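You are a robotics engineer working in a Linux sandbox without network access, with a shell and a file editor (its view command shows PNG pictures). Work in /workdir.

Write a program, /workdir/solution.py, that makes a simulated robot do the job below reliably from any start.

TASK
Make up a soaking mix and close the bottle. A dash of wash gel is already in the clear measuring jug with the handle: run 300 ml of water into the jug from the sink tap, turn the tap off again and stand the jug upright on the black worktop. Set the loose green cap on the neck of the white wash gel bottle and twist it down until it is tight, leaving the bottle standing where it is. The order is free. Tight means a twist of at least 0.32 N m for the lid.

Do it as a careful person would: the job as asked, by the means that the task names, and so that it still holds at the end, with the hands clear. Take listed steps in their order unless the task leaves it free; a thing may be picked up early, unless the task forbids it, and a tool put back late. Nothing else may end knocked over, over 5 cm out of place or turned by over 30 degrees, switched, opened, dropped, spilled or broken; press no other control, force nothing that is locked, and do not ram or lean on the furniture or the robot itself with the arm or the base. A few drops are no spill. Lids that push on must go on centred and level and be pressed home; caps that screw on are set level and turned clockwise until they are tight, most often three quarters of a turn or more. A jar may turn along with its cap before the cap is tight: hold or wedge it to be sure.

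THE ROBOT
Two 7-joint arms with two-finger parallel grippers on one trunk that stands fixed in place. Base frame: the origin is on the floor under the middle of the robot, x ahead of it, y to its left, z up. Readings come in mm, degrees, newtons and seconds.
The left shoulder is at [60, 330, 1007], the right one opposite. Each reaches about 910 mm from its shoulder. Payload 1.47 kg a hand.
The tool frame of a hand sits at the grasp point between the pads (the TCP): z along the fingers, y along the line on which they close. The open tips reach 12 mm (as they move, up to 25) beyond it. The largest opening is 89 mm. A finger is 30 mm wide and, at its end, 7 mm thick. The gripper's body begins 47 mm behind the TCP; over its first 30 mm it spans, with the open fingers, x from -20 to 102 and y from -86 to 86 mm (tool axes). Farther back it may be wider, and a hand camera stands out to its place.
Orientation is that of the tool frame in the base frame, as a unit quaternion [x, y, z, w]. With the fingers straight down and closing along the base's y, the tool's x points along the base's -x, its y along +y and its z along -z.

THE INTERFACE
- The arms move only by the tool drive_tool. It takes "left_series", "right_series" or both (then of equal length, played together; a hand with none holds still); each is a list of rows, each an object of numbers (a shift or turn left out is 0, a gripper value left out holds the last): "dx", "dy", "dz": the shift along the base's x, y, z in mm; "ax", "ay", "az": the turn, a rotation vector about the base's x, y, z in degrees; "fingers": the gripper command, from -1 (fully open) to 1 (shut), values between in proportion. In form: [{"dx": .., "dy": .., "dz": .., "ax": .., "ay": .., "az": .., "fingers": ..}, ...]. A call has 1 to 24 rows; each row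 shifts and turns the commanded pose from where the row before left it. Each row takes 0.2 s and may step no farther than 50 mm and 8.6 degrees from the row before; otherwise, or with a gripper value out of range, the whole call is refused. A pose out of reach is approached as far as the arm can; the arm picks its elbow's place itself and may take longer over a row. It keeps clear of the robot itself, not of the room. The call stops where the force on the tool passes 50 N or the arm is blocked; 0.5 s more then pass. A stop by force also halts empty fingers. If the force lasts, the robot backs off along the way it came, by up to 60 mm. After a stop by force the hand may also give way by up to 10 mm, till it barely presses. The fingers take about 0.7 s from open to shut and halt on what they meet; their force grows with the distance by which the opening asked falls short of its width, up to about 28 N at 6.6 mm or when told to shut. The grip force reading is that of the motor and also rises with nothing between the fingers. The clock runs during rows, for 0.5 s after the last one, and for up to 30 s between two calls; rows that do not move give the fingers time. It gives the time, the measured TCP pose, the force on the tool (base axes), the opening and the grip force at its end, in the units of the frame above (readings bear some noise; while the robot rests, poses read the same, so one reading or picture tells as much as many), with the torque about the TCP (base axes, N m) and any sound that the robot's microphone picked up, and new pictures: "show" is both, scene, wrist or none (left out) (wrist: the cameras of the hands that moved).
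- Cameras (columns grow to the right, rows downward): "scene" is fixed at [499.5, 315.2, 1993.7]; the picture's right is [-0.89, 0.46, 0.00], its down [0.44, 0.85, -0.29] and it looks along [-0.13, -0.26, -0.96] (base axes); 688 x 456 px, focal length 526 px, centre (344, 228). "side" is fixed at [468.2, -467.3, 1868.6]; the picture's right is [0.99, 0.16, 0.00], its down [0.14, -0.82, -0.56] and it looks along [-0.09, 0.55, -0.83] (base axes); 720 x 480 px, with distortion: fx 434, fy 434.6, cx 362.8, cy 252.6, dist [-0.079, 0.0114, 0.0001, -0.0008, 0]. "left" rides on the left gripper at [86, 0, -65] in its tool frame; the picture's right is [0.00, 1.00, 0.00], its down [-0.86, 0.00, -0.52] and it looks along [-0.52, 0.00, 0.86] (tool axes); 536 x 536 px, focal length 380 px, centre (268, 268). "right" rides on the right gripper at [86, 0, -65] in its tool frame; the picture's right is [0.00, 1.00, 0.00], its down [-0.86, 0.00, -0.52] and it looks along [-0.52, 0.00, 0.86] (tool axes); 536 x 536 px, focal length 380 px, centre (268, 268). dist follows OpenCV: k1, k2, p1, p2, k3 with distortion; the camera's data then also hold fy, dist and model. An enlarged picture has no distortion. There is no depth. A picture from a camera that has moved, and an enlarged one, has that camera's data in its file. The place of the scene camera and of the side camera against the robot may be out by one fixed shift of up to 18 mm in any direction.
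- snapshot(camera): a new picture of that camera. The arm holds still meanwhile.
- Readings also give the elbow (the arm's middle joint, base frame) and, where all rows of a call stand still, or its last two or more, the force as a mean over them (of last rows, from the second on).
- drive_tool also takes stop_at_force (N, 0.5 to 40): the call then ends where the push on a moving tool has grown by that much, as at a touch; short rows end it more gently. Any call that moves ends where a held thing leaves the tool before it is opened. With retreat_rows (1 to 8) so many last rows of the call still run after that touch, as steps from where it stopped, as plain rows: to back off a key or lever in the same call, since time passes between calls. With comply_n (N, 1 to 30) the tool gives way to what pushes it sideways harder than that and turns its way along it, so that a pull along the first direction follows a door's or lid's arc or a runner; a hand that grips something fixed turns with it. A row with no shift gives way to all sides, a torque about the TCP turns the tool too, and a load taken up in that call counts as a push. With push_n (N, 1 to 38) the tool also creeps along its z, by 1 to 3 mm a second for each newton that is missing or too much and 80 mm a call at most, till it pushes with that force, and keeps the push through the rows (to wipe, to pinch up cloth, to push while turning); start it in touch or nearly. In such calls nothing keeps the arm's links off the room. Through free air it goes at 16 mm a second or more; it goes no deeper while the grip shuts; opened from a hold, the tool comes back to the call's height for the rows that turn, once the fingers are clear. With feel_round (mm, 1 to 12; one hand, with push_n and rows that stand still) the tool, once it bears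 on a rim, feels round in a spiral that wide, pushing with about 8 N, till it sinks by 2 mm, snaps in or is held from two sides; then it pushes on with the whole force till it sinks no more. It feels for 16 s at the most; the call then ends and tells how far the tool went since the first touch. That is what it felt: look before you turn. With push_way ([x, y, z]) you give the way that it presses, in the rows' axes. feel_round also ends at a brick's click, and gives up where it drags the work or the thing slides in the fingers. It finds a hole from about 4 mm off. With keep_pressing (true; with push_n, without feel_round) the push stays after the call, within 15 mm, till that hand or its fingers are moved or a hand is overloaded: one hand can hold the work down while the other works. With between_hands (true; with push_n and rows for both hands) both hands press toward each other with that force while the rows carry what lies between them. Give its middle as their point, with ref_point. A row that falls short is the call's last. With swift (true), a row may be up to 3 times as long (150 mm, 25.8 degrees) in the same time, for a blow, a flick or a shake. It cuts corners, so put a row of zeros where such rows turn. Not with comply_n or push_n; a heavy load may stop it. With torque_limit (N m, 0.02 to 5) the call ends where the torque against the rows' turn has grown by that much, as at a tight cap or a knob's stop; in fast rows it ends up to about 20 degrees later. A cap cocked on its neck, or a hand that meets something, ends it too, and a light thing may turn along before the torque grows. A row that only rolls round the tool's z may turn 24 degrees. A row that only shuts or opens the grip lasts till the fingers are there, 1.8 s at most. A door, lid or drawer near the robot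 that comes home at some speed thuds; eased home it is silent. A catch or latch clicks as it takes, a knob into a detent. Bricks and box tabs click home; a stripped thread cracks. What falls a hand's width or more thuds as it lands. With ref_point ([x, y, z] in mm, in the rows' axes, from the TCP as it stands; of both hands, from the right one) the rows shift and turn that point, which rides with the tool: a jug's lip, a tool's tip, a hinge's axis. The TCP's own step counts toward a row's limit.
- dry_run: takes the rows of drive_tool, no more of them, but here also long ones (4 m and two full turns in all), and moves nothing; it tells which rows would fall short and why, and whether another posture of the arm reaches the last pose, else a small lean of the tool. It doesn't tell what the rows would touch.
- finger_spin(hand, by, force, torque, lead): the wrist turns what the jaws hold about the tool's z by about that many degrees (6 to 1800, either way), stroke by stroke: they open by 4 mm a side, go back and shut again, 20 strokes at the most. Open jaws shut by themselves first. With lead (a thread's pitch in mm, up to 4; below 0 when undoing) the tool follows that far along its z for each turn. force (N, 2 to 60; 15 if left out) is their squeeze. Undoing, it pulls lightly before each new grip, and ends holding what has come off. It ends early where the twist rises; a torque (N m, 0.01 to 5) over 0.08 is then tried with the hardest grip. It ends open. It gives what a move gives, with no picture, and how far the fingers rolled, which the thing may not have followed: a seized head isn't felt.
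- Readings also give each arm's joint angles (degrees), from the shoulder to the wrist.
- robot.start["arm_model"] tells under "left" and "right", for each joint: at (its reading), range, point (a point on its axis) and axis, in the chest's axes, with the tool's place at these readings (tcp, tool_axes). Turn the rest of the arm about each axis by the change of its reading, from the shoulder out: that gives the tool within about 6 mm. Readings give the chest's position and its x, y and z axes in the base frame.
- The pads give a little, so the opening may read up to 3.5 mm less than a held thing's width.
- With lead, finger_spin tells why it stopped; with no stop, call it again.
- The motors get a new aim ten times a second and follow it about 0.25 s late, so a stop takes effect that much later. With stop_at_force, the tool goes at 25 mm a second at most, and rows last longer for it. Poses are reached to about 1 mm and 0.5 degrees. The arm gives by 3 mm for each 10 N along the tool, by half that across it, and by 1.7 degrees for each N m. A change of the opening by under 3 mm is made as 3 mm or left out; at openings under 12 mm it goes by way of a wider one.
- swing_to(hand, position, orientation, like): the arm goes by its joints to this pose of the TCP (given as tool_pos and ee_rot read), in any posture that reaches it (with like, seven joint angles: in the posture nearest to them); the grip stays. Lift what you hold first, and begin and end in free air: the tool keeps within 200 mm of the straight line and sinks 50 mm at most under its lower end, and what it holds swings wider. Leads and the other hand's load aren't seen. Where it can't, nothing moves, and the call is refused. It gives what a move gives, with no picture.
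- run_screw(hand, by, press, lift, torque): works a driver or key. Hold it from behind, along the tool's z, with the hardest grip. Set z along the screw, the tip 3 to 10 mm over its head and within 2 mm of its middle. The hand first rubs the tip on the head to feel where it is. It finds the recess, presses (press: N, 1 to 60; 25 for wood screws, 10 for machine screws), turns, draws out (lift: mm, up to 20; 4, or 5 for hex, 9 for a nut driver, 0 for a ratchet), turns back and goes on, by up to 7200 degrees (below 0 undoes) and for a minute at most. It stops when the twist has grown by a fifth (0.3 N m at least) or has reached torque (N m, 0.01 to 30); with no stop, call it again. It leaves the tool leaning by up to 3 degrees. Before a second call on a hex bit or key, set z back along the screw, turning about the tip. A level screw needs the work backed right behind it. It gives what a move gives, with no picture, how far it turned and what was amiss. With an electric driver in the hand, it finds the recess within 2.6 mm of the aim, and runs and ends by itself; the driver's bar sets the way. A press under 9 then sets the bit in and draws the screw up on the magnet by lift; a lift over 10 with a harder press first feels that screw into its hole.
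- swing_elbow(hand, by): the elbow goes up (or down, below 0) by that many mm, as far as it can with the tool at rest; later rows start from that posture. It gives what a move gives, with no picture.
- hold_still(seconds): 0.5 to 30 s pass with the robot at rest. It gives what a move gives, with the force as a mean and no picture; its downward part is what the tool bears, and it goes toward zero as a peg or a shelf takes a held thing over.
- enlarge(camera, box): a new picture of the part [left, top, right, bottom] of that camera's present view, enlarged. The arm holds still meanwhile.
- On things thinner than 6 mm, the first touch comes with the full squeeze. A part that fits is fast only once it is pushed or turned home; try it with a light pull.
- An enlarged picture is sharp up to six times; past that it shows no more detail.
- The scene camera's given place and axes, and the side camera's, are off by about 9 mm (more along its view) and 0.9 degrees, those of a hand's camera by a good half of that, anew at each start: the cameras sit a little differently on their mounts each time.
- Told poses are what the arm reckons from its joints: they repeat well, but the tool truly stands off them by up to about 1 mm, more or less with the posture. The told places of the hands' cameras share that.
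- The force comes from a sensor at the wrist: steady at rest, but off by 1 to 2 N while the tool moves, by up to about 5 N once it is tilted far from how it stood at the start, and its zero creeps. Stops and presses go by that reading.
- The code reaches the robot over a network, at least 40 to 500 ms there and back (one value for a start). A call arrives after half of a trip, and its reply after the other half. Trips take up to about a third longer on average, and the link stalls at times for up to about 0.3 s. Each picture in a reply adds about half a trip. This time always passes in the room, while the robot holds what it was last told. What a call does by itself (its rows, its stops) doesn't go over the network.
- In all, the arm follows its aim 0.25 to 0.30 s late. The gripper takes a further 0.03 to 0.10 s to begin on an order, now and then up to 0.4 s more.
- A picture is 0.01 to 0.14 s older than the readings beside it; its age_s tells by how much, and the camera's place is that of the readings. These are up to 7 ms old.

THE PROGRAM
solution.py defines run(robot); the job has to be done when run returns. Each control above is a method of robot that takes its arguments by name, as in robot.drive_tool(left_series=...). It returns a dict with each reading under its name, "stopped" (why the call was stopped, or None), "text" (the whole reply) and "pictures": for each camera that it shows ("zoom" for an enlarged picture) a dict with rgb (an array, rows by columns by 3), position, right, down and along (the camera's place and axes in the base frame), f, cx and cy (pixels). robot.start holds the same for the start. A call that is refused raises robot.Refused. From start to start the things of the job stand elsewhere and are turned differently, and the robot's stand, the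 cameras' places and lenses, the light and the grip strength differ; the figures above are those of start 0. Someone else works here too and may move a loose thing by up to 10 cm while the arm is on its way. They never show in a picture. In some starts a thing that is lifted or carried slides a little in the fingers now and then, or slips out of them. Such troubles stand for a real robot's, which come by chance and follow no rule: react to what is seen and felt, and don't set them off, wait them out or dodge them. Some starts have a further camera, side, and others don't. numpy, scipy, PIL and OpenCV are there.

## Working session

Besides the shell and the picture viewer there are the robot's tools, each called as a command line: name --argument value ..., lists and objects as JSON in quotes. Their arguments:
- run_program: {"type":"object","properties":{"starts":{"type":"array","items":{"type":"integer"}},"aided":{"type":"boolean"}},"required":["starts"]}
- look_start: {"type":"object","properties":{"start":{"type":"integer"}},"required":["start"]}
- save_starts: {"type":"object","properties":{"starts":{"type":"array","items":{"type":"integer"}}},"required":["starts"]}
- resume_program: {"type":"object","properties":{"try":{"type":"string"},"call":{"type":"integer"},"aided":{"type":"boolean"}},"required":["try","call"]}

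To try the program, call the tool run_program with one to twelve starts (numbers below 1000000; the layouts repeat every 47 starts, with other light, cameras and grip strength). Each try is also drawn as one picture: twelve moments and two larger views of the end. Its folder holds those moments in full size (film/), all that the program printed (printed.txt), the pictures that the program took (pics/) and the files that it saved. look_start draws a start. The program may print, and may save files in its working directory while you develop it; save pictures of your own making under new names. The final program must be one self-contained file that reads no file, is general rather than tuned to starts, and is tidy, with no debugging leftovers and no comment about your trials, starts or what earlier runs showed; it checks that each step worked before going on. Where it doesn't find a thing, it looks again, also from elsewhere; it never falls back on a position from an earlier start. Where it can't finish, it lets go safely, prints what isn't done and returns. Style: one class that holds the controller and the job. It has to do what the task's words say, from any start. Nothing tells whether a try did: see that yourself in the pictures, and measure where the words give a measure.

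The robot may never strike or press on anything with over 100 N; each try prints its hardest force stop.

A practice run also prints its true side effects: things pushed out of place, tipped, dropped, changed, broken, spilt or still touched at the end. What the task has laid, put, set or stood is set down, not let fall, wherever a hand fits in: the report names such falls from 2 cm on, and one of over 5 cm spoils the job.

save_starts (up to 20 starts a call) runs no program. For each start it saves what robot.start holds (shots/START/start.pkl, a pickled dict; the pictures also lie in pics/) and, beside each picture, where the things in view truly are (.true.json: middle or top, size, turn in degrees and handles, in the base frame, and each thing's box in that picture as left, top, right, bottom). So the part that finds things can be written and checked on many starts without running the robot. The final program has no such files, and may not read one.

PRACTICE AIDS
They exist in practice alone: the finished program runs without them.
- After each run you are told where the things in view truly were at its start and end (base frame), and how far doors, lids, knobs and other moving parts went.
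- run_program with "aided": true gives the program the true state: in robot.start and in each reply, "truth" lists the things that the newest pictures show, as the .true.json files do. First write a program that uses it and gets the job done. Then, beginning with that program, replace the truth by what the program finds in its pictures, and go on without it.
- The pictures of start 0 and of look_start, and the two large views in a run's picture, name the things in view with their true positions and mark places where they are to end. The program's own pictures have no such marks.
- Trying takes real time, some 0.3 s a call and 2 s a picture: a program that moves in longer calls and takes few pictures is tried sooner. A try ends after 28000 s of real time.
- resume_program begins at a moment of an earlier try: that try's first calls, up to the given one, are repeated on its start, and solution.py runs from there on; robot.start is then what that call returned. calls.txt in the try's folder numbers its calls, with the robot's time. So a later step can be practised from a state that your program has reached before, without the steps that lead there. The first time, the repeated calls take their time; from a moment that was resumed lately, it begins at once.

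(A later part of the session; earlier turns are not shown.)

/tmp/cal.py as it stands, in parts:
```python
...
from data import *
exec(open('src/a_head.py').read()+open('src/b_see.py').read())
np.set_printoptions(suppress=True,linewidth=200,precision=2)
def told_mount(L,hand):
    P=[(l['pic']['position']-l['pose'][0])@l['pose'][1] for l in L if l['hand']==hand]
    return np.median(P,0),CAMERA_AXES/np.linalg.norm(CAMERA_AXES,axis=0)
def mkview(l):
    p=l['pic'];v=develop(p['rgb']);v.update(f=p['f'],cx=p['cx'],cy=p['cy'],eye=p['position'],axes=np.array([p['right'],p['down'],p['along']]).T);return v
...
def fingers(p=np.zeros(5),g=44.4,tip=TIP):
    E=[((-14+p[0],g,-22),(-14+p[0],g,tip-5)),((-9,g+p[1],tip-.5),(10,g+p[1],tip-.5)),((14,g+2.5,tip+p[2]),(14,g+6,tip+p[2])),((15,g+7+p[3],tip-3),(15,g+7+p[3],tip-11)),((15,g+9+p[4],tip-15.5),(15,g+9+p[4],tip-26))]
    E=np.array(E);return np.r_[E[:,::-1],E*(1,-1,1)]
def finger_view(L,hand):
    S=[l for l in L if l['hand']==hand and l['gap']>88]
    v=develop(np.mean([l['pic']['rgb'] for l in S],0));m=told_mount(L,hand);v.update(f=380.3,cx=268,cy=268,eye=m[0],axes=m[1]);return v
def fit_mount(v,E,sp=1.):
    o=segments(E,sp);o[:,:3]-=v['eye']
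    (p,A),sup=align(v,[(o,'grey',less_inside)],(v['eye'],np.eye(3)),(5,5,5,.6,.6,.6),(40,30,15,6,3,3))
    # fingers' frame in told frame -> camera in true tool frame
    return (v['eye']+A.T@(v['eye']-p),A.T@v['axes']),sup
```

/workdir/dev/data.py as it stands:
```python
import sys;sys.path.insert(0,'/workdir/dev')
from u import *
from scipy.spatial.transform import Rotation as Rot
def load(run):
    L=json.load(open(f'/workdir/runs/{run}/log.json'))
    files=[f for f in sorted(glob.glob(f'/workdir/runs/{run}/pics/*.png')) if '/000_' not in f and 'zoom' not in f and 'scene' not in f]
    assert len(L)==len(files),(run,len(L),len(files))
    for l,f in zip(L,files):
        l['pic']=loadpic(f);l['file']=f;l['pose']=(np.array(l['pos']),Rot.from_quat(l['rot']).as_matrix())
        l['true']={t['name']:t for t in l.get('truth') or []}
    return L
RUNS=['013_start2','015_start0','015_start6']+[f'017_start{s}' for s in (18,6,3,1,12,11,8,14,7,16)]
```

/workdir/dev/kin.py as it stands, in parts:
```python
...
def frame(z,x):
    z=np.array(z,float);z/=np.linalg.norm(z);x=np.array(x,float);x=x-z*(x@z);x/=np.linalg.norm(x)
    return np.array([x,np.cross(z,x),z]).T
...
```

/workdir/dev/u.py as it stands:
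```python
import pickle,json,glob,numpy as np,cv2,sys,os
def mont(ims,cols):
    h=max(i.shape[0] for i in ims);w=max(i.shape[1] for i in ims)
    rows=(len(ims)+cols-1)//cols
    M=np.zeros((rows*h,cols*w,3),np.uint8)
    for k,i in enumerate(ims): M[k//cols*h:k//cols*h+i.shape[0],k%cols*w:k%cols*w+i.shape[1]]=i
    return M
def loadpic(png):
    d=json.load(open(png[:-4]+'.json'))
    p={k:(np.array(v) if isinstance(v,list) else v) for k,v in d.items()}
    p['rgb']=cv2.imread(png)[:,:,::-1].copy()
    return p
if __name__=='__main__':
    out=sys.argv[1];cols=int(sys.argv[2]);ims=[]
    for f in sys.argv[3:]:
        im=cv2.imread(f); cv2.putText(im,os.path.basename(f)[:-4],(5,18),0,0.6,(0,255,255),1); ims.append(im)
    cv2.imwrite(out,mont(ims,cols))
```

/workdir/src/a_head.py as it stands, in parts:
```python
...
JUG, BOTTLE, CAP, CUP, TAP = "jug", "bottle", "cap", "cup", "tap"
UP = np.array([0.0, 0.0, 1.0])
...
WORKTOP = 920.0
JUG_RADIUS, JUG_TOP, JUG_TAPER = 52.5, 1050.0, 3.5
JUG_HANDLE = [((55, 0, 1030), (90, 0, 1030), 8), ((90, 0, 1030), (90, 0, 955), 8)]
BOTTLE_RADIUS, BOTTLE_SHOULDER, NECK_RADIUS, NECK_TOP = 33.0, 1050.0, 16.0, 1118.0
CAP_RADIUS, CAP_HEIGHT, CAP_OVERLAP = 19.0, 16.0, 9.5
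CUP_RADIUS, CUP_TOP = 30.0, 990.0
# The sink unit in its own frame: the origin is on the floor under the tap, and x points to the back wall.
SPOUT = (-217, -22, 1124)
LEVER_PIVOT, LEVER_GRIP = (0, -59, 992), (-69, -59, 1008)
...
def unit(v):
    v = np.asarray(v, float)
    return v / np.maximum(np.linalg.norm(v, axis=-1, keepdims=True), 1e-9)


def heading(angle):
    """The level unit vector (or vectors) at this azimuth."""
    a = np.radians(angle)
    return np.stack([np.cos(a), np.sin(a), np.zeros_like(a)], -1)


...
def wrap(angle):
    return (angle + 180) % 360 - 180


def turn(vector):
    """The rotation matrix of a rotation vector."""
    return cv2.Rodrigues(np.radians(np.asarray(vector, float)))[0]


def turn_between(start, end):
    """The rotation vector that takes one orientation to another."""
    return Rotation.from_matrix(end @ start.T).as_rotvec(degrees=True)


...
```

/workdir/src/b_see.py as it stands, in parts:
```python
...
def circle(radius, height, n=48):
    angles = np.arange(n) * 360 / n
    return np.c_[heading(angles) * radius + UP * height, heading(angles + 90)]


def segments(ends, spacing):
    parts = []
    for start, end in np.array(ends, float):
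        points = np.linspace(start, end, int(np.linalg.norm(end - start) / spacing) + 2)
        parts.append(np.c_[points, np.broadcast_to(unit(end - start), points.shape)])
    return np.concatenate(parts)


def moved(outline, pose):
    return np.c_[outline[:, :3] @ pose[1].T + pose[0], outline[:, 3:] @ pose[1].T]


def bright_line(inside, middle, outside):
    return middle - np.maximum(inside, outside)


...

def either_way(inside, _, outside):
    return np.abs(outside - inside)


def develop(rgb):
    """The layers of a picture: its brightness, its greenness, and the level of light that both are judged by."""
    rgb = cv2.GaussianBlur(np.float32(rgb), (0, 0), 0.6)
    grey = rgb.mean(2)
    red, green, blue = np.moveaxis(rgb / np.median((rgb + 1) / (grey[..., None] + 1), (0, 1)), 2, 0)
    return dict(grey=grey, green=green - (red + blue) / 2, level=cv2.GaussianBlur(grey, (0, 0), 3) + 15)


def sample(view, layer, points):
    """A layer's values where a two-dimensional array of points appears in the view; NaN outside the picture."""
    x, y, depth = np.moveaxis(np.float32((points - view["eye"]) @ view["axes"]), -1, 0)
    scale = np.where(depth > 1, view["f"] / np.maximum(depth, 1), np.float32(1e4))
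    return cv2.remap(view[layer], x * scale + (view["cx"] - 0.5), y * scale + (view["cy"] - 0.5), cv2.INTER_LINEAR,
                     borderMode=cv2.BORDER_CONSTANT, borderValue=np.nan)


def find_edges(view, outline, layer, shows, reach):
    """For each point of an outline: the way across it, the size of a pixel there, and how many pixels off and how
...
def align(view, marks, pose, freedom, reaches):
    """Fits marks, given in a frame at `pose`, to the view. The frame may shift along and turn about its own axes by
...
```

```bash
cd /workdir && cat >> /tmp/cal.py <<'E'
def cam(l,told,m):
    """picture's view with corrected mount"""
    v=mkview(l);A=v['axes']@told[1].T;P=v['eye']-A@told[0]
    return dict(v,eye=P+A@m[0],axes=A@m[1]),(P,A)
def drum(radius,bottom,top,eye,n=48):
    o=circle(radius,top,n);facing=np.sum((eye-o[:,:3])[:,:2]*o[:,:2],1)>0
    o[facing,2]=bottom;return o
def truepos(l):
    T={};t=l['true']
    if 'measuring jug' in t and t['measuring jug']['centre'][2]<987: T[JUG]=(np.array(t['measuring jug']['centre'])-22*heading(t['measuring jug']['yaw']))*(1,1,0)
    if 'dosing cup' in t:T[CUP]=np.array(t['dosing cup']['centre'])*(1,1,0)
    if 'lid' in t and t['lid']['centre'][2]<935:T[CAP]=np.array(t['lid']['centre'])*(1,1,0)
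    if 'wash gel bottle' in t and not('lid' in t and 1100<t['lid']['centre'][2]<1120):T[BOTTLE]=np.array(t['wash gel bottle']['centre'])*(1,1,0)
    return T
E
cat > /tmp/ba1.py <<'E'
exec(open('/tmp/cal.py').read())
P0=np.array([0,0,.6,.7,-.9])
R0={JUG:52.5,CUP:29.5,BOTTLE:14.5,CAP:19.}
obs=[];mounts={};tolds={}
for r in RUNS:
  L=load(r)
  for h in('left','right'):
    v=finger_view(L,h);m,sup=fit_mount(v,fingers(P0));w=dict(v,eye=m[0],axes=m[1]);mounts[r,h]=m;tolds[r,h]=told=(v['eye'],v['axes'])
    for i,e in enumerate(fingers(P0)):
        o=segments([e],1.);a,px,miss,cl=find_edges(w,o,'grey',less_inside,4);k=(cl>.5)&(abs(miss)<3)
        d=(o[:,:3]+a*(px*miss)[:,None]-w['eye'])@w['axes']
        obs.append(dict(r=r,h=h,kind='finger',i=i,rays=unit(d[k]),o=o[k]))
    if h=='right':continue
    for l in L:
        if l['hand']!=h:continue
        w,tool=cam(l,told,m)
        for n,c in truepos(l).items():
            z={JUG:1050,CUP:990,BOTTLE:1118,CAP:936}[n]
            o=drum(19,920,936,w['eye']-c) if n==CAP else circle(R0[n],z)
            mk=(o,'green' if n==CAP else 'grey',{CAP:more_inside,BOTTLE:less_inside}.get(n,bright_line))
            pose,sup=align(w,[mk],(c,np.eye(3)),(5,5,0,0,0,0),(8,5,3))
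            a,px,miss,cl=find_edges(w,moved(o,pose),*mk[1:],3);k=(cl>.3)&(abs(miss)<2)
            if k.mean()<.7:continue
            d=(o[:,:3]+pose[0]+a*(px*miss)[:,None]-w['eye'])@w['axes']
            obs.append(dict(r=r,h=h,kind=n,tag=l['tag'],rays=unit(d[k]),o=o[k],c=c,tool=tool))
            print(r,l['tag'],n,(pose[0]-c)[:2],'%.2f'%sup,'swell mm %.2f'%np.median((miss*px)[k]))
pickle.dump((obs,mounts,tolds),open('/tmp/obs.pkl','wb'))
E
python3 /tmp/ba1.py > /tmp/o.txt; wc -l /tmp/o.txt; grep -E 'start(0|12|11) ' /tmp/o.txt
```

```text
174 /tmp/o.txt
015_start0 survey cup [ 1.08 -2.14] 0.71 swell mm 0.28
015_start0 survey cap [ 1.92 -2.59] 0.97 swell mm -0.96
015_start0 survey bottle [ 0.71 -1.81] 0.87 swell mm 0.00
015_start0 survey cup [ 0.59 -1.94] 0.69 swell mm 0.26
015_start0 survey cap [ 0.56 -2.07] 0.96 swell mm -0.58
015_start0 survey jug [0.97 0.7 ] 0.90 swell mm 1.30
015_start0 survey cup [ 0.52 -1.23] 0.75 swell mm 0.25
015_start0 survey jug [0.91 0.39] 0.84 swell mm 1.24
015_start0 survey cup [-0.04 -1.98] 0.72 swell mm 0.00
015_start0 survey cup [ 1.22 -2.23] 0.70 swell mm 0.28
015_start0 survey cap [ 1.89 -2.45] 0.97 swell mm -0.96
015_start0 survey bottle [ 0.55 -1.36] 0.96 swell mm -0.20
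015_start0 survey cup [ 0.61 -1.7 ] 0.70 swell mm 0.26
015_start0 survey cap [ 0.6  -2.03] 0.95 swell mm -0.58
015_start0 survey jug [-0.69  0.48] 0.80 swell mm 1.16
015_start0 survey cup [ 0.45 -1.51] 0.75 swell mm 0.26
015_start0 survey cup [ 0.02 -1.94] 0.71 swell mm 0.14
015_start0 cap cap [1.2  0.04] 0.67 swell mm -0.33
015_start0 bottle bottle [-0.1   0.11] 0.93 swell mm 0.08
015_start0 bottle bottle [-0.02  0.11] 0.93 swell mm 0.08
015_start0 bottle bottle [-0.1  -0.01] 0.94 swell mm 0.08
017_start12 survey cap [ 1.91 -2.26] 0.85 swell mm -1.30
017_start12 survey cup [ 0.93 -2.01] 0.92 swell mm 0.53
017_start12 survey cap [ 0.99 -2.39] 0.98 swell mm -0.59
017_start12 survey bottle [ 0.79 -1.04] 1.00 swell mm -0.18
017_start12 survey jug [-0.51 -2.34] 0.96 swell mm 1.17
017_start12 survey cup [-0.49 -2.05] 0.91 swell mm 0.27
017_start12 survey jug [-1.01 -2.79] 0.90 swell mm 1.25
017_start12 cap cap [0.54 0.03] 0.77 swell mm -0.45
017_start12 bottle cup [ 0.47 -0.13] 0.95 swell mm 0.39
017_start12 bottle bottle [-0.13 -0.11] 0.76 swell mm 0.20
017_start12 bottle cup [ 0.45 -0.18] 0.94 swell mm 0.40
017_start12 bottle bottle [-0.19 -0.16] 0.76 swell mm 0.20
017_start12 bottle cup [ 0.59 -0.2 ] 0.95 swell mm 0.39
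017_start12 bottle bottle [ 0.36 -0.47] 0.91 swell mm 0.20
017_start12 bottle cup [ 0.46 -0.29] 0.92 swell mm 0.40
017_start11 survey cap [ 0.45 -0.41] 0.97 swell mm -1.01
017_start11 survey cup [-0.31  0.76] 0.83 swell mm 0.27
017_start11 survey cap [-0.45 -0.37] 0.86 swell mm -0.89
017_start11 survey jug [-2.1   0.67] 0.90 swell mm 1.19
017_start11 survey cup [-0.78 -0.15] 0.98 swell mm 0.53
017_start11 survey jug [-2.81  1.09] 0.84 swell mm 1.05
017_start11 survey cup [-1.19  0.2 ] 0.83 swell mm 0.29
017_start11 survey bottle [-0.13  0.31] 0.75 swell mm -0.41
017_start11 cap cap [ 0.96 -0.18] 0.64 swell mm -0.44
017_start11 bottle bottle [0.   0.27] 1.00 swell mm 0.19
017_start11 bottle bottle [0.08 0.22] 0.98 swell mm 0.19
017_start11 bottle bottle [-0.76  0.1 ] 1.00 swell mm 0.18
```

```bash
cd /workdir && cat > /tmp/ba2.py <<'E'
exec(open('/tmp/cal.py').read())
from scipy.optimize import least_squares
from scipy.sparse import lil_matrix
obs,mounts,tolds=pickle.load(open('/tmp/obs.pkl','rb'))
obs=[o for o in obs if o['h']=='left' and len(o['o'])]
keys=sorted({o['r'] for o in obs});P0=np.array([0,0,.6,.7,-.9])
G=['f0','f1','f2','f3','f4','s0','s1','s3','s4','jugr','jugz','cupr','cupz','neckr','neckz','captr','captz','capbr','capbz']
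objs=sorted({(o['r'],o['kind'],tuple(np.round(o['c']))) for o in obs if o['kind']!='finger'})
nG=len(G);nK=len(keys)
def res(x,detail=False):
    g=dict(zip(G,x));out=[]
    for o in obs:
        k=nG+7*keys.index(o['r']);m=x[k:k+7];told=tolds[o['r'],'left']
        eye=told[0]+m[:3];ax=turn(m[3:6])@told[1]
        P=o['o'][:,:3].copy();T=o['o'][:,3:];w=1
        if o['kind']=='finger':
            i=o['i']%5;s=np.sign(P[:,1].mean());e=np.array([(1,0,0),(0,s,0),(0,0,1),(0,s,0),(0,s,0)][i])
            t=P[:,0 if i==1 else 2];P+=np.outer(g['f%d'%i]+g.get('s%d'%i,0)*(t-t.mean())/10,e);sw=m[6]
        else:
            n=o['kind'];rad=unit(P*(1,1,0));sw=0;w=.6
            if n==CAP:
                top=(P[:,2]>930)[:,None];P+=np.where(top,rad*g['captr']+UP*g['captz'],rad*g['capbr']+UP*g['capbz'])
            else:
                n={BOTTLE:'neck'}.get(n,n);P+=rad*g[n+'r']+UP*g[n+'z']
            j=nG+7*nK+2*objs.index((o['r'],o['kind'],tuple(np.round(o['c']))))
            P=P+o['c']+np.r_[x[j:j+2],0];eye=o['tool'][0]+o['tool'][1]@eye;ax=o['tool'][1]@ax
        d=P-eye;nrm=unit(np.cross(d,T));r=np.sum(nrm*(o['rays']@ax.T),1)*380/(o['rays'][:,2])-sw
        out.append(r if detail else r*w/.3*min(1,(16/len(r))**.5))
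    if detail:return out
    M=x[nG:nG+7*nK].reshape(-1,7)
    return np.r_[np.concatenate(out),(M/(5,5,5,.6,.6,.6,.7)).ravel(),x[nG+7*nK:]/.5,x[:nG]/([1]*5+[.1]*4+[2,.5,2,1,1,.3,1,1,1,.5])]
x=np.zeros(nG+7*nK+2*len(objs))
for i,r in enumerate(keys):
    m=mounts[r,'left'];t=tolds[r,'left'];x[nG+7*i:nG+7*i+6]=np.r_[m[0]-t[0],turn_between(t[1],m[1])]
x0=x.copy()
s=least_squares(res,x,loss='soft_l1',max_nfev=12);x=s.x
print(dict(zip(G,np.round(x[:nG],2).tolist())))
for i,r in enumerate(keys):print(r,x[nG+7*i:nG+7*i+7],(x-x0)[nG+7*i:nG+7*i+6])
D=res(x,True)
for kd in('finger',JUG,CUP,BOTTLE,CAP):print(kd,np.std(np.concatenate([d for d,o in zip(D,obs) if o['kind']==kd])))
print('obj',np.std(x[nG+7*nK:]))
pickle.dump({r:x[nG+7*i:nG+7*i+6] for i,r in enumerate(keys)},open('/tmp/mounts.pkl','wb'))
E
time python3 /tmp/ba2.py
```

```text
{'f0': -0.72, 'f1': 0.07, 'f2': -0.57, 'f3': -0.38, 'f4': -0.04, 's0': 0.04, 's1': -0.02, 's3': -0.01, 's4': -0.4, 'jugr': 1.38, 'jugz': -1.25, 'cupr': 0.32, 'cupz': -0.71, 'neckr': 0.07, 'neckz': -0.1, 'captr': -0.35, 'captz': 0.01, 'capbr': -0.85, 'capbz': 0.43}
013_start2 [-0.11 -1.16 -3.21 -0.03  0.05  0.02  0.08] [-0.67  0.04 -0.47 -0.01  0.14  0.03]
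015_start0 [ 0.26 -1.61  3.28  0.58  0.26 -0.15 -0.  ] [-0.57  0.74 -0.06  0.26 -0.02  0.21]
015_start6 [-1.95 -0.47  1.12 -0.14 -0.5   0.1  -0.06] [ 0.11 -0.26  0.43 -0.1  -0.52 -0.07]
017_start1 [ 0.6  -3.01 -0.67  0.    0.47 -0.07 -0.  ] [-0.84  0.28 -0.63  0.07  0.28  0.1 ]
017_start11 [ 6.45 -1.55 -8.69 -0.08 -0.04 -0.33 -0.  ] [-0.8  -0.03 -0.4  -0.02  0.18  0.  ]
017_start12 [-5.74  1.31 -4.93  0.88 -0.15  0.07  0.18] [-0.37  0.56 -0.2   0.16 -0.08  0.2 ]
017_start14 [ 3.39  2.79 -2.36  0.37 -0.52 -0.25 -0.09] [-0.35  0.32  0.22  0.09 -0.22  0.11]
017_start16 [ 3.53  7.67 -6.9   0.5   0.    0.01 -0.36] [-0.44  0.18 -0.28  0.07 -0.02  0.05]
017_start18 [-2.87 -1.43  5.39  0.09  0.15  0.31  0.05] [-0.35 -0.11 -0.01 -0.06 -0.14 -0.02]
017_start3 [-1.19  0.94  8.83 -0.23  0.55 -0.79  0.1 ] [-0.73 -0.59 -0.48 -0.16  0.19 -0.22]
017_start6 [-1.72 -0.23  1.25 -0.12 -0.47  0.13 -0.09] [ 0.06 -0.23  0.34 -0.09 -0.46 -0.06]
017_start7 [-3.38  3.14 -1.33  0.09  0.05 -0.09  0.11] [-0.68 -0.37 -0.45 -0.1   0.15 -0.12]
017_start8 [ 8.03  3.19 -7.19  0.64  0.01  0.46 -0.06] [-0.7   0.67 -0.19  0.16  0.06  0.23]
finger 0.3549409694196821
jug 0.4825636108018747
cup 0.24562651755062678
bottle 0.6378139122337251
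cap 0.5326133657622079
obj 0.9963664849381411
real	0m47.232s
user	0m49.456s
sys	0m0.298s
```

```bash
cd /workdir && cat >> /tmp/cal.py <<'E'
FINGER_EDGES = [((-14.7, 44.4, -22), (-14.7, 44.4, 7)), ((-9, 44.5, 11.4), (10, 44.5, 11.4)),
                ((14, 47, 11.9), (14, 50.5, 11.9)), ((15, 51.7, 9), (15, 51.7, 1)), ((15, 52.25, -3.5), (15, 52.7, -14))]
FE=np.array(FINGER_EDGES,float);FE=np.r_[FE[:,::-1],FE*(1,-1,1)]
def tap_of(L):
    for l in L:
        t=l['true']
        if 'sink tap' in t: return np.array([t['sink tap']['pivot'][0],t['sink tap']['pivot'][1]+43,0])
        if 'laundry soap bar' in t: return (np.array(t['laundry soap bar']['centre'])+(-14,159,0))*(1,1,0)
E
cat > /tmp/f.py <<'E'
exec(open('/tmp/cal.py').read())
BA=pickle.load(open('/tmp/mounts.pkl','rb'));D=[]
X,Y=np.meshgrid(np.arange(120,-460,-1.),np.arange(330,-330,-1.),indexing='ij')
acc=[];E=[]
for r in RUNS:
    L=load(r);v=finger_view(L,'left');m,sup=fit_mount(v,FE);D.append(np.r_[m[0]-v['eye'],turn_between(v['axes'],m[1])]-BA[r])
    v=finger_view(L,'right');m,sup2=fit_mount(v,FE);o=tap_of(L);print(r,D[-1],'%.2f %.2f'%(sup,sup2))
    for l in L:
        if l['tag']=='sink':
            w,_=cam(l,(v['eye'],v['axes']),m);g=sample(w,'grey',np.stack([X,Y,X*0+922],-1)+o);acc.append(g)
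print(np.mean(D,0),np.std(D,0))
A=np.array(acc);ims=[np.nanmean(A[k::2],0) for k in(0,1)]+[A[2],A[9]]
ims=[cv2.cvtColor((255*(np.nan_to_num(i)/255)**.6).astype(np.uint8),8) for i in ims]
cv2.imwrite('/tmp/m.png',mont(ims,2));np.save('/tmp/sink.npy',A)
E
python3 /tmp/f.py 2>&1 | grep -v -i warn
```

```text
  A=np.array(acc);ims=[np.nanmean(A[k::2],0) for k in(0,1)]+[A[2],A[9]]
013_start2 [-0.05  0.2  -0.05  0.07  0.04  0.05] 0.97 0.89
015_start0 [-0.13 -0.19 -0.27 -0.1   0.14 -0.03] 0.89 0.76
015_start6 [-0.11  0.02 -0.19  0.02  0.11 -0.  ] 0.95 0.95
017_start18 [-0.05  0.04 -0.1   0.03  0.03  0.01] 0.85 0.80
017_start6 [-0.07 -0.03 -0.12  0.01  0.07 -0.02] 0.95 0.95
017_start3 [ 0.08  0.17  0.17  0.02 -0.12  0.08] 0.78 0.94
017_start1 [ 0.11  0.08  0.2   0.05 -0.13  0.  ] 0.91 0.86
017_start12 [ 0.46 -0.59  0.5  -0.19 -0.39 -0.19] 0.99 0.66
017_start11 [-0.18 -0.07 -0.15 -0.02  0.1  -0.03] 0.89 0.94
017_start8 [-0.15 -0.46 -0.18 -0.12  0.11 -0.15] 0.91 0.93
017_start14 [-0.4  -0.58 -0.6  -0.15  0.36 -0.19] 0.91 0.94
017_start7 [-0.01  0.46  0.1   0.12 -0.05  0.16] 0.93 0.90
017_start16 [ 0.37 -0.62  0.4  -0.19 -0.29 -0.19] 0.92 0.90
[-0.01 -0.12 -0.02 -0.04 -0.   -0.04] [0.22 0.33 0.28 0.1  0.19 0.11]
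```

View /tmp/m.png

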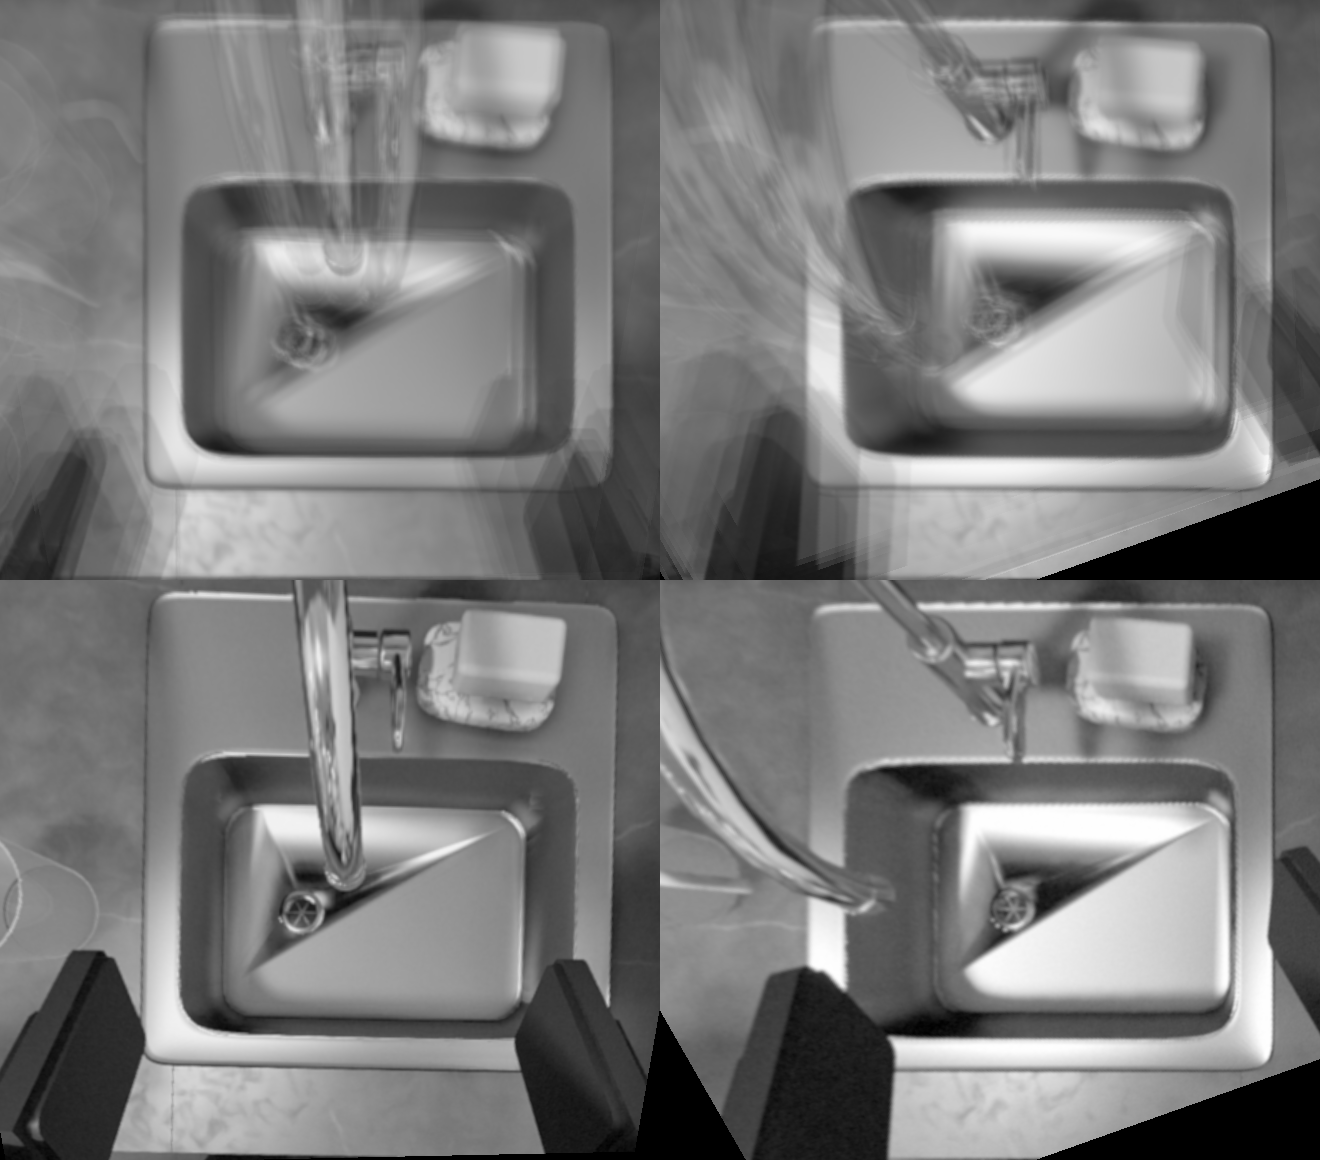

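```bash
cd /workdir && python3 - <<'E'
s=open('src/b_see.py').read()
s=s.replace('''def either_way(inside, _, outside):
    return np.abs(outside - inside)


''','')
s=s.replace('''def moved(outline, pose):''','''def rectangle(front, back, right, left, height, corner):
    """The straight parts of a level rectangle with round corners."""
    corners = np.array([(front, right, height), (back, right, height), (back, left, height), (front, left, height)])
    sides = zip(corners, np.roll(corners, -1, 0))
    return segments([(a + corner * unit(b - a), b - corner * unit(b - a)) for a, b in sides], 30)


def moved(outline, pose):''')
s+='''

def marks_of(name, eye=None):
    """How a thing shows from above, in its own frame. Given the eye's place there, only the most exact marks."""
    if name == TAP:
        return [(rectangle(*BASIN, SINK_TOP, 45), "grey", less_inside),
                (rectangle(*SINK, SINK_TOP, 20), "grey", more_inside)]
    if name == JUG:
        return [(circle(JUG_RADIUS + 1, JUG_TOP - 1), "grey", bright_line)]
    if name == CUP:
        return [(circle(CUP_RADIUS, CUP_TOP - 1), "grey", bright_line)]
    if name == BOTTLE:
        mouth = [(circle(MOUTH_RADIUS, NECK_TOP), "grey", less_inside)]
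        return mouth + [(circle(*COLLAR), "green", more_inside)] * (eye is None)
    top = WORKTOP + CAP_HEIGHT if name == CAP else CAPPED_TOP
    outline = circle(CAP_RADIUS - 0.5, top)
    if eye is not None:
        outline[np.sum((eye - outline[:, :3])[:, :2] * outline[:, :2], 1) > 0, 2] -= CAP_HEIGHT - 0.5
    return [(outline, "green", more_inside)]


def search(view, marks, centre, reach, step):
    """The place within reach of a centre where these level marks show best, and how well (0 to 1)."""
    size, scores = 2 * int(reach / step) + 1, []
    for outline, layer, shows in marks:
        outline = outline[::max(len(outline) // 24, 1)]
        outward = np.cross(outline[:, 3:], UP)[:, :2] * 2.2
        cells = np.rint([outline[:, :2] / step + k * outward for k in (-1, 0, 1)]).astype(int)
        margin = np.abs(cells).max()
        line = (np.arange(size + 2 * margin) - size // 2 - margin) * step
        grid = np.stack(np.broadcast_arrays(centre[0] + line[:, None], centre[1] + line, outline[0, 2]), -1)
        plan, gain = sample(view, layer, grid), 5 / sample(view, "level", grid)
        score = np.zeros((size, size), np.float32)
        for three in np.moveaxis(cells + margin, 1, 0):
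            windows = [np.s_[i:i + size, j:j + size] for i, j in three]
            score += np.fmin(np.fmax(shows(*(plan[w] for w in windows)) * gain[windows[1]], 0), 1)
        scores.append(score / len(outline))
    score = cv2.GaussianBlur(np.prod(scores, 0) ** (1 / len(scores)), (3, 3), 0.6)
    best = np.unravel_index(score.argmax(), score.shape)
    return centre[:2] + (np.array(best) - size // 2) * step, float(score[best])
'''
open('src/b_see.py','w').write(s)
s=open('src/a_head.py').read()
s=s.replace('BOTTLE_RADIUS, BOTTLE_SHOULDER, NECK_RADIUS, NECK_TOP = 33.0, 1050.0, 16.0, 1118.0','BOTTLE_RADIUS, BOTTLE_SHOULDER, MOUTH_RADIUS, NECK_TOP, CAPPED_TOP = 33.0, 1050.0, 14.6, 1118.0, 1123.0\nCOLLAR = (20.0, 1096.0)')
s=s.replace('SPOUT = (-217','SINK_TOP, SINK, BASIN = 922.0, (-367, 99, -282, 184), (-335, -61, -245, 147)\nSPOUT = (-217')
open('src/a_head.py','w').write(s)
E
cat > /tmp/f.py <<'E'
exec(open('/tmp/cal.py').read())
for var in ('mean2','mean3','log2','log3','sqrt3'):
  E=[]
  for r in RUNS:
    L=load(r);o=tap_of(L);S=[l['pic']['rgb'] for l in L if l['hand']=='right']
    if var[-1]=='3':S.append(loadpic(f'runs/{r}/pics/000_right.png')['rgb'])
    S=np.float32(S)
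    im={'mean':lambda:S.mean(0),'log':lambda:np.exp(np.log(S+10).mean(0))-10,'sqrt':lambda:np.sqrt(S.mean(0))*10}[var[:-1]]()
    v=develop(im);m=told_mount(L,'right');v.update(f=380.3,cx=268,cy=268,eye=m[0],axes=m[1])
    m,sup2=fit_mount(v,FE)
    for l in L:
        if l['tag']=='sink':
            w,_=cam(l,(v['eye'],v['axes']),m)
            c,sc=search(w,marks_of(TAP),np.array([790,-230.]),170,3.)
            (p,A),sup=align(w,marks_of(TAP),(np.r_[c,0],np.eye(3)),(5,5,0,0,0,2),(12,6,4))
            E.append(np.r_[(p-o)[:2],turn_between(np.eye(3),A)[2],sc,sup,sup2])
  E=np.array(E);print(var,'mean',E.mean(0),'sd',E.std(0),'max',abs(E).max(0)[:3],'min',E.min(0)[3:])
E
python3 /tmp/f.py
```

```text
mean2 mean [ 0.31  0.26 -0.2   0.79  0.68  0.88] sd [2.52 1.39 0.37 0.05 0.08 0.08] max [6.53 3.11 1.43] min [0.69 0.44 0.66]
mean3 mean [ 0.2   0.4  -0.12  0.79  0.68  0.89] sd [2.42 1.23 0.15 0.05 0.08 0.08] max [6.69 2.96 0.34] min [0.69 0.43 0.66]
log2 mean [ 0.13 -0.46 -0.31  0.78  0.68  0.88] sd [2.36 3.03 0.74 0.05 0.08 0.09] max [ 6.2  11.83  2.93] min [0.67 0.43 0.66]
log3 mean [ 0.27  0.42 -0.12  0.79  0.68  0.89] sd [2.29 1.25 0.15 0.05 0.07 0.08] max [6.04 3.09 0.35] min [0.69 0.44 0.66]
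sqrt3 mean [ 0.05  0.16 -0.12  0.79  0.68  0.89] sd [2.47 1.26 0.16 0.04 0.08 0.08] max [6.51 2.7  0.37] min [0.69 0.43 0.66]
```

```bash
cd /workdir && cat > /tmp/f.py <<'E'
exec(open('/tmp/cal.py').read())
import time
R={n:[] for n in(JUG,CUP,BOTTLE,CAP)};t0=time.process_time();N=0
for r in RUNS+['011_start17','011_start4']:
    L=load(r);v=finger_view(L,'left');m,_=fit_mount(v,FE);T={}
    S=[l for l in L if l['hand']=='left' and l['gap']>88][:4]
    for l in S:T.update(truepos(l))
    row={}
    for l in S:
        w,_=cam(l,(v['eye'],v['axes']),m);N+=1
        for n in R:
            mk=marks_of(n);h=w['eye'][2]-mk[0][0][0,2];ctr=w['eye']+w['axes'][:,2]*h/-w['axes'][2,2]
            c,sc=search(w,mk,ctr,.75*h,h/250)
            c=np.r_[c,0];(p,A),sup=align(w,marks_of(n,w['eye']-c),(c,np.eye(3)),(4,4,0,0,0,0),(6,4,3))
            e=np.linalg.norm(p-T[n]) if n in T else -1
            R[n].append((r,sc,sup,e));row.setdefault(n,[]).append('%.2f/%.2f%s'%(sc,sup,'*%.0f'%e if 0<=e<10 else '  '))
    print(r[4:].ljust(8),' | '.join(' '.join(row[n]) for n in R))
print((time.process_time()-t0)/N)
E
python3 /tmp/f.py
```

```text
start2   0.30/0.39*2 0.14/0.13   0.76/0.95*1 0.66/0.87*2 | 0.25/0.46*1 0.47/0.75*1 0.46/0.74*1 0.38/0.65*1 | 0.52/0.99*1 0.51/1.00*1 0.35/0.32   0.48/0.67*1 | 1.00/0.98*1 1.00/0.95*1 0.36/0.22   1.00/0.64*0
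start0   0.16/0.16   0.11/0.08   0.69/0.90*2 0.61/0.84*2 | 0.48/0.71*2 0.48/0.70*1 0.56/0.75*1 0.48/0.72*1 | 0.37/0.89*1 0.45/0.48   0.21/0.30   0.32/0.56   | 1.00/0.97*2 1.00/0.96*1 0.18/0.03   1.00/0.66*2
start6   0.31/0.44*0 0.13/0.09   0.68/0.92*1 0.61/0.85*1 | 0.27/0.41*1 0.55/0.77*0 0.53/0.79*0 0.43/0.69*0 | 0.38/0.39   0.49/1.00*0 0.33/0.19   0.30/0.45   | 1.00/0.98*2 1.00/0.95*1 0.55/0.41*1 0.53/0.19*2
start18  0.14/0.11   0.12/0.11   0.64/0.86*2 0.29/0.39*2 | 0.20/0.25   0.46/0.76*1 0.46/0.71*0 0.22/0.26   | 0.36/0.41   0.49/1.00*0 0.17/0.20   0.30/0.53   | 1.00/0.99*2 1.00/0.96*0 0.16/0.09   1.00/0.62*0
start6   0.33/0.44*0 0.14/0.11   0.73/0.93*1 0.63/0.85*1 | 0.30/0.41*1 0.54/0.79*0 0.57/0.80*0 0.42/0.71*0 | 0.37/0.40   0.48/1.00*0 0.36/0.21   0.26/0.31   | 1.00/0.98*2 1.00/0.95*1 0.53/0.44*1 0.49/0.05  
start3   0.16/0.20   0.12/0.13   0.73/0.92*4 0.66/0.94*4 | 0.21/0.25   0.44/0.82*3 0.49/0.83*2 0.20/0.21   | 0.49/1.00*2 0.49/1.00*1 0.17/0.25   0.21/0.39   | 1.00/0.98*2 1.00/0.95*2 0.13/0.07   0.52/0.06*7
start1   0.18/0.15   0.14/0.10   0.77/0.97*1 0.67/0.91*1 | 0.25/0.26   0.44/0.74*2 0.45/0.77*2 0.22/0.27   | 0.51/1.00*1 0.44/1.00*1 0.26/0.33   0.33/0.21   | 1.00/0.98*1 1.00/0.96*1 0.20/0.23   1.00/0.62*1
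start12  0.17/0.21   0.13/0.13   0.68/0.97*3 0.55/0.90*5 | 0.49/0.86*4 0.67/0.93*3 0.54/0.91*4 0.51/0.90*6 | 0.38/0.57   0.51/1.00*2 0.43/0.32   0.34/0.54   | 1.00/0.91*3 1.00/0.98*4 0.62/0.18   1.00/0.60*5
start11  0.16/0.15   0.10/0.09   0.69/0.91*1 0.54/0.84*1 | 0.49/0.80*1 0.54/0.83*1 0.60/0.98*1 0.55/0.83*0 | 0.34/0.49   0.36/0.42   0.36/0.36   0.48/0.76*0 | 1.00/0.97*2 1.00/0.86*1 0.84/0.67*1 1.00/0.70*1
start8   0.19/0.22   0.10/0.12   0.50/0.65*1 0.80/0.99*0 | 0.45/0.83*2 0.57/0.87*2 0.59/0.87*1 0.51/0.85*1 | 0.36/0.45   0.40/0.37   0.45/1.00*1 0.50/1.00*1 | 1.00/0.99*2 1.00/0.95*1 0.36/0.23   1.00/0.64*2
start14  0.18/0.12   0.10/0.13   0.58/0.83*3 0.36/0.53*4 | 0.21/0.25   0.46/0.77*5 0.56/0.80*2 0.22/0.21   | 0.34/0.49   0.34/0.40   0.38/0.96*1 0.51/1.00*1 | 1.00/0.98*4 1.00/0.86*2 1.00/0.97*0 1.00/0.97*1
start7   0.17/0.13   0.12/0.17   0.15/0.18   0.70/0.95*4 | 0.44/0.82*3 0.58/0.89*3 0.64/0.91*2 0.47/0.84*2 | 0.57/0.96*2 0.44/0.77*2 0.40/0.43   0.42/0.57   | 1.00/0.98*2 1.00/0.86*2 1.00/0.95*5 1.00/0.70*3
start16  0.66/0.86*3 0.16/0.24*3 0.60/0.82*3 0.56/0.76*3 | 0.42/0.70*3 0.47/0.69*3 0.76/0.96*3 0.40/0.70*3 | 0.50/0.99*2 0.51/1.00*1 0.37/0.44   0.48/0.40   | 1.00/0.97*3 0.99/0.78*3 1.00/0.95*3 0.99/0.61*3
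start17  0.18/0.22   0.15/0.14   0.26/0.38*2 0.69/0.92*2 | 0.42/0.77*3 0.50/0.82*3 0.59/0.86*2 0.44/0.76*2 | 0.52/1.00*1 0.58/1.00*1 0.37/0.39   0.39/0.37*2 | 1.00/0.99*4 1.00/0.92*3 1.00/0.90*2 1.00/0.66*3
start4   0.16/0.15   0.17/0.16   0.59/0.96*2 0.65/0.91*3 | 0.24/0.27   0.52/0.88*3 0.24/0.50*3 0.22/0.32   | 0.54/1.00*2 0.50/0.69*1 0.43/0.52   0.41/0.41*1 | 1.00/0.68*3 1.00/0.98*2 0.80/0.74*3 1.00/0.64*3
0.15008035061666666
```

```bash
cd /workdir && cat >> src/b_see.py <<'E'


def handle_azimuth(views, place):
    """The side of the jug on which its handle shows as a bright bar."""
    angles, score = np.arange(0, 360, 2.0), 0.0
    bar = segments([rod[:2] for rod in JUG_HANDLE], 7)[1:]
    outlines = np.array([moved(bar, (np.r_[place[:2], 0], turn(UP * angle))) for angle in angles])
    for view in views:
        points = outlines[..., :3]
        across = unit(np.cross(points - view["eye"], outlines[..., 3:])) * 11
        response = bright_line(*(sample(view, "grey", points + k * across) for k in (-1, 0, 1)))
        score += np.nansum(np.tanh(2 * response / sample(view, "level", points)), 1)
    return angles[np.argmax(score + np.roll(score, 1) + np.roll(score, -1))]
E
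cat > /tmp/f.py <<'E'
exec(open('/tmp/cal.py').read())
VS=[]
for r in RUNS+['011_start17','011_start4']:
    L=load(r);v=finger_view(L,'left');m,_=fit_mount(v,FE);T={}
    S=[l for l in L if l['hand']=='left' and l['gap']>88][:4]
    for l in S:
        T.update(truepos(l))
        if 'measuring jug' in l['true']:yaw=l['true']['measuring jug']['yaw']
    W=[cam(l,(v['eye'],v['axes']),m)[0] for l in S];VS.append((r,W,T))
    print(r,yaw,wrap(handle_azimuth(W,T[JUG])-yaw),[float(wrap(handle_azimuth([w],T[JUG])-yaw)) for w in W[2:]])
for col in [(18.5,1098),(19.5,1098),(19,1096),(18,1100),(19,1100)]:
  tr=[];fa=[];best=[]
  for r,W,T in VS:
    b=0
    for w in W:
        mk=[(circle(MOUTH_RADIUS, NECK_TOP), "grey", less_inside),(circle(*col),'green',bright_line)]
        h=w['eye'][2]-1118;ctr=w['eye']+w['axes'][:,2]*h/-w['axes'][2,2]
        c,sc=search(w,mk,ctr,.75*h,h/220)
        ok=np.linalg.norm(c-T[BOTTLE][:2])<6;(tr if ok else fa).append(sc)
        if ok:b=max(b,sc)
    best.append(b)
  print(col,len(tr),'true',np.percentile(tr,[0,25,50]),'false',np.percentile(fa,[50,90,100]),'min best',min(best))
E
python3 /tmp/f.py
```

```text
013_start2 -168.0 0.0 [0.0, 0.0]
015_start0 83.0 1.0 [-1.0, 1.0]
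015_start6 -96.0 0.0 [0.0, 0.0]
017_start18 37.0 -1.0 [-1.0, 1.0]
017_start6 -96.0 0.0 [0.0, 0.0]
017_start3 59.0 1.0 [3.0, -1.0]
017_start1 -10.0 0.0 [-2.0, 0.0]
017_start12 -115.0 -1.0 [-1.0, -1.0]
017_start11 146.0 0.0 [0.0, 0.0]
017_start8 98.0 0.0 [88.0, 0.0]
017_start14 -82.0 2.0 [2.0, 0.0]
017_start7 87.0 137.0 [-129.0, 3.0]
017_start16 -87.0 -3.0 [39.0, -3.0]
011_start17 -11.0 -1.0 [-1.0, -1.0]
011_start4 37.0 1.0 [3.0, 1.0]
(18.5, 1098) 30 true [0.17 0.32 0.36] false [0.18 0.22 0.26] min best 0.3221498131752014
(19.5, 1098) 30 true [0.17 0.26 0.29] false [0.18 0.21 0.22] min best 0.2436068058013916
(19, 1096) 29 true [0.18 0.28 0.3 ] false [0.18 0.21 0.26] min best 0.25423699617385864
(18, 1100) 29 true [0.27 0.34 0.37] false [0.17 0.22 0.24] min best 0.33698180317878723
(19, 1100) 30 true [0.17 0.3  0.33] false [0.17 0.22 0.23] min best 0.3005541265010834
```

```bash
cd /workdir && ls runs/014_start2/pics/ runs/016_start0/pics | grep png; python3 dev/u.py /tmp/m.png 3 $(ls runs/014_start2/pics/*.png | grep -v /000_ | head -3) $(ls runs/015_start6/pics/*_left.png | sed -n 6p) $(ls runs/013_start2/pics/*_left.png | sed -n 6p) $(ls runs/017_start16/pics/*_left.png | sed -n 6p)
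```

```text
123_left.png
126_left.png
130_left.png
133_left.png
137_left.png
140_left.png
000_left.png
000_right.png
000_scene.png
000_side.png
```

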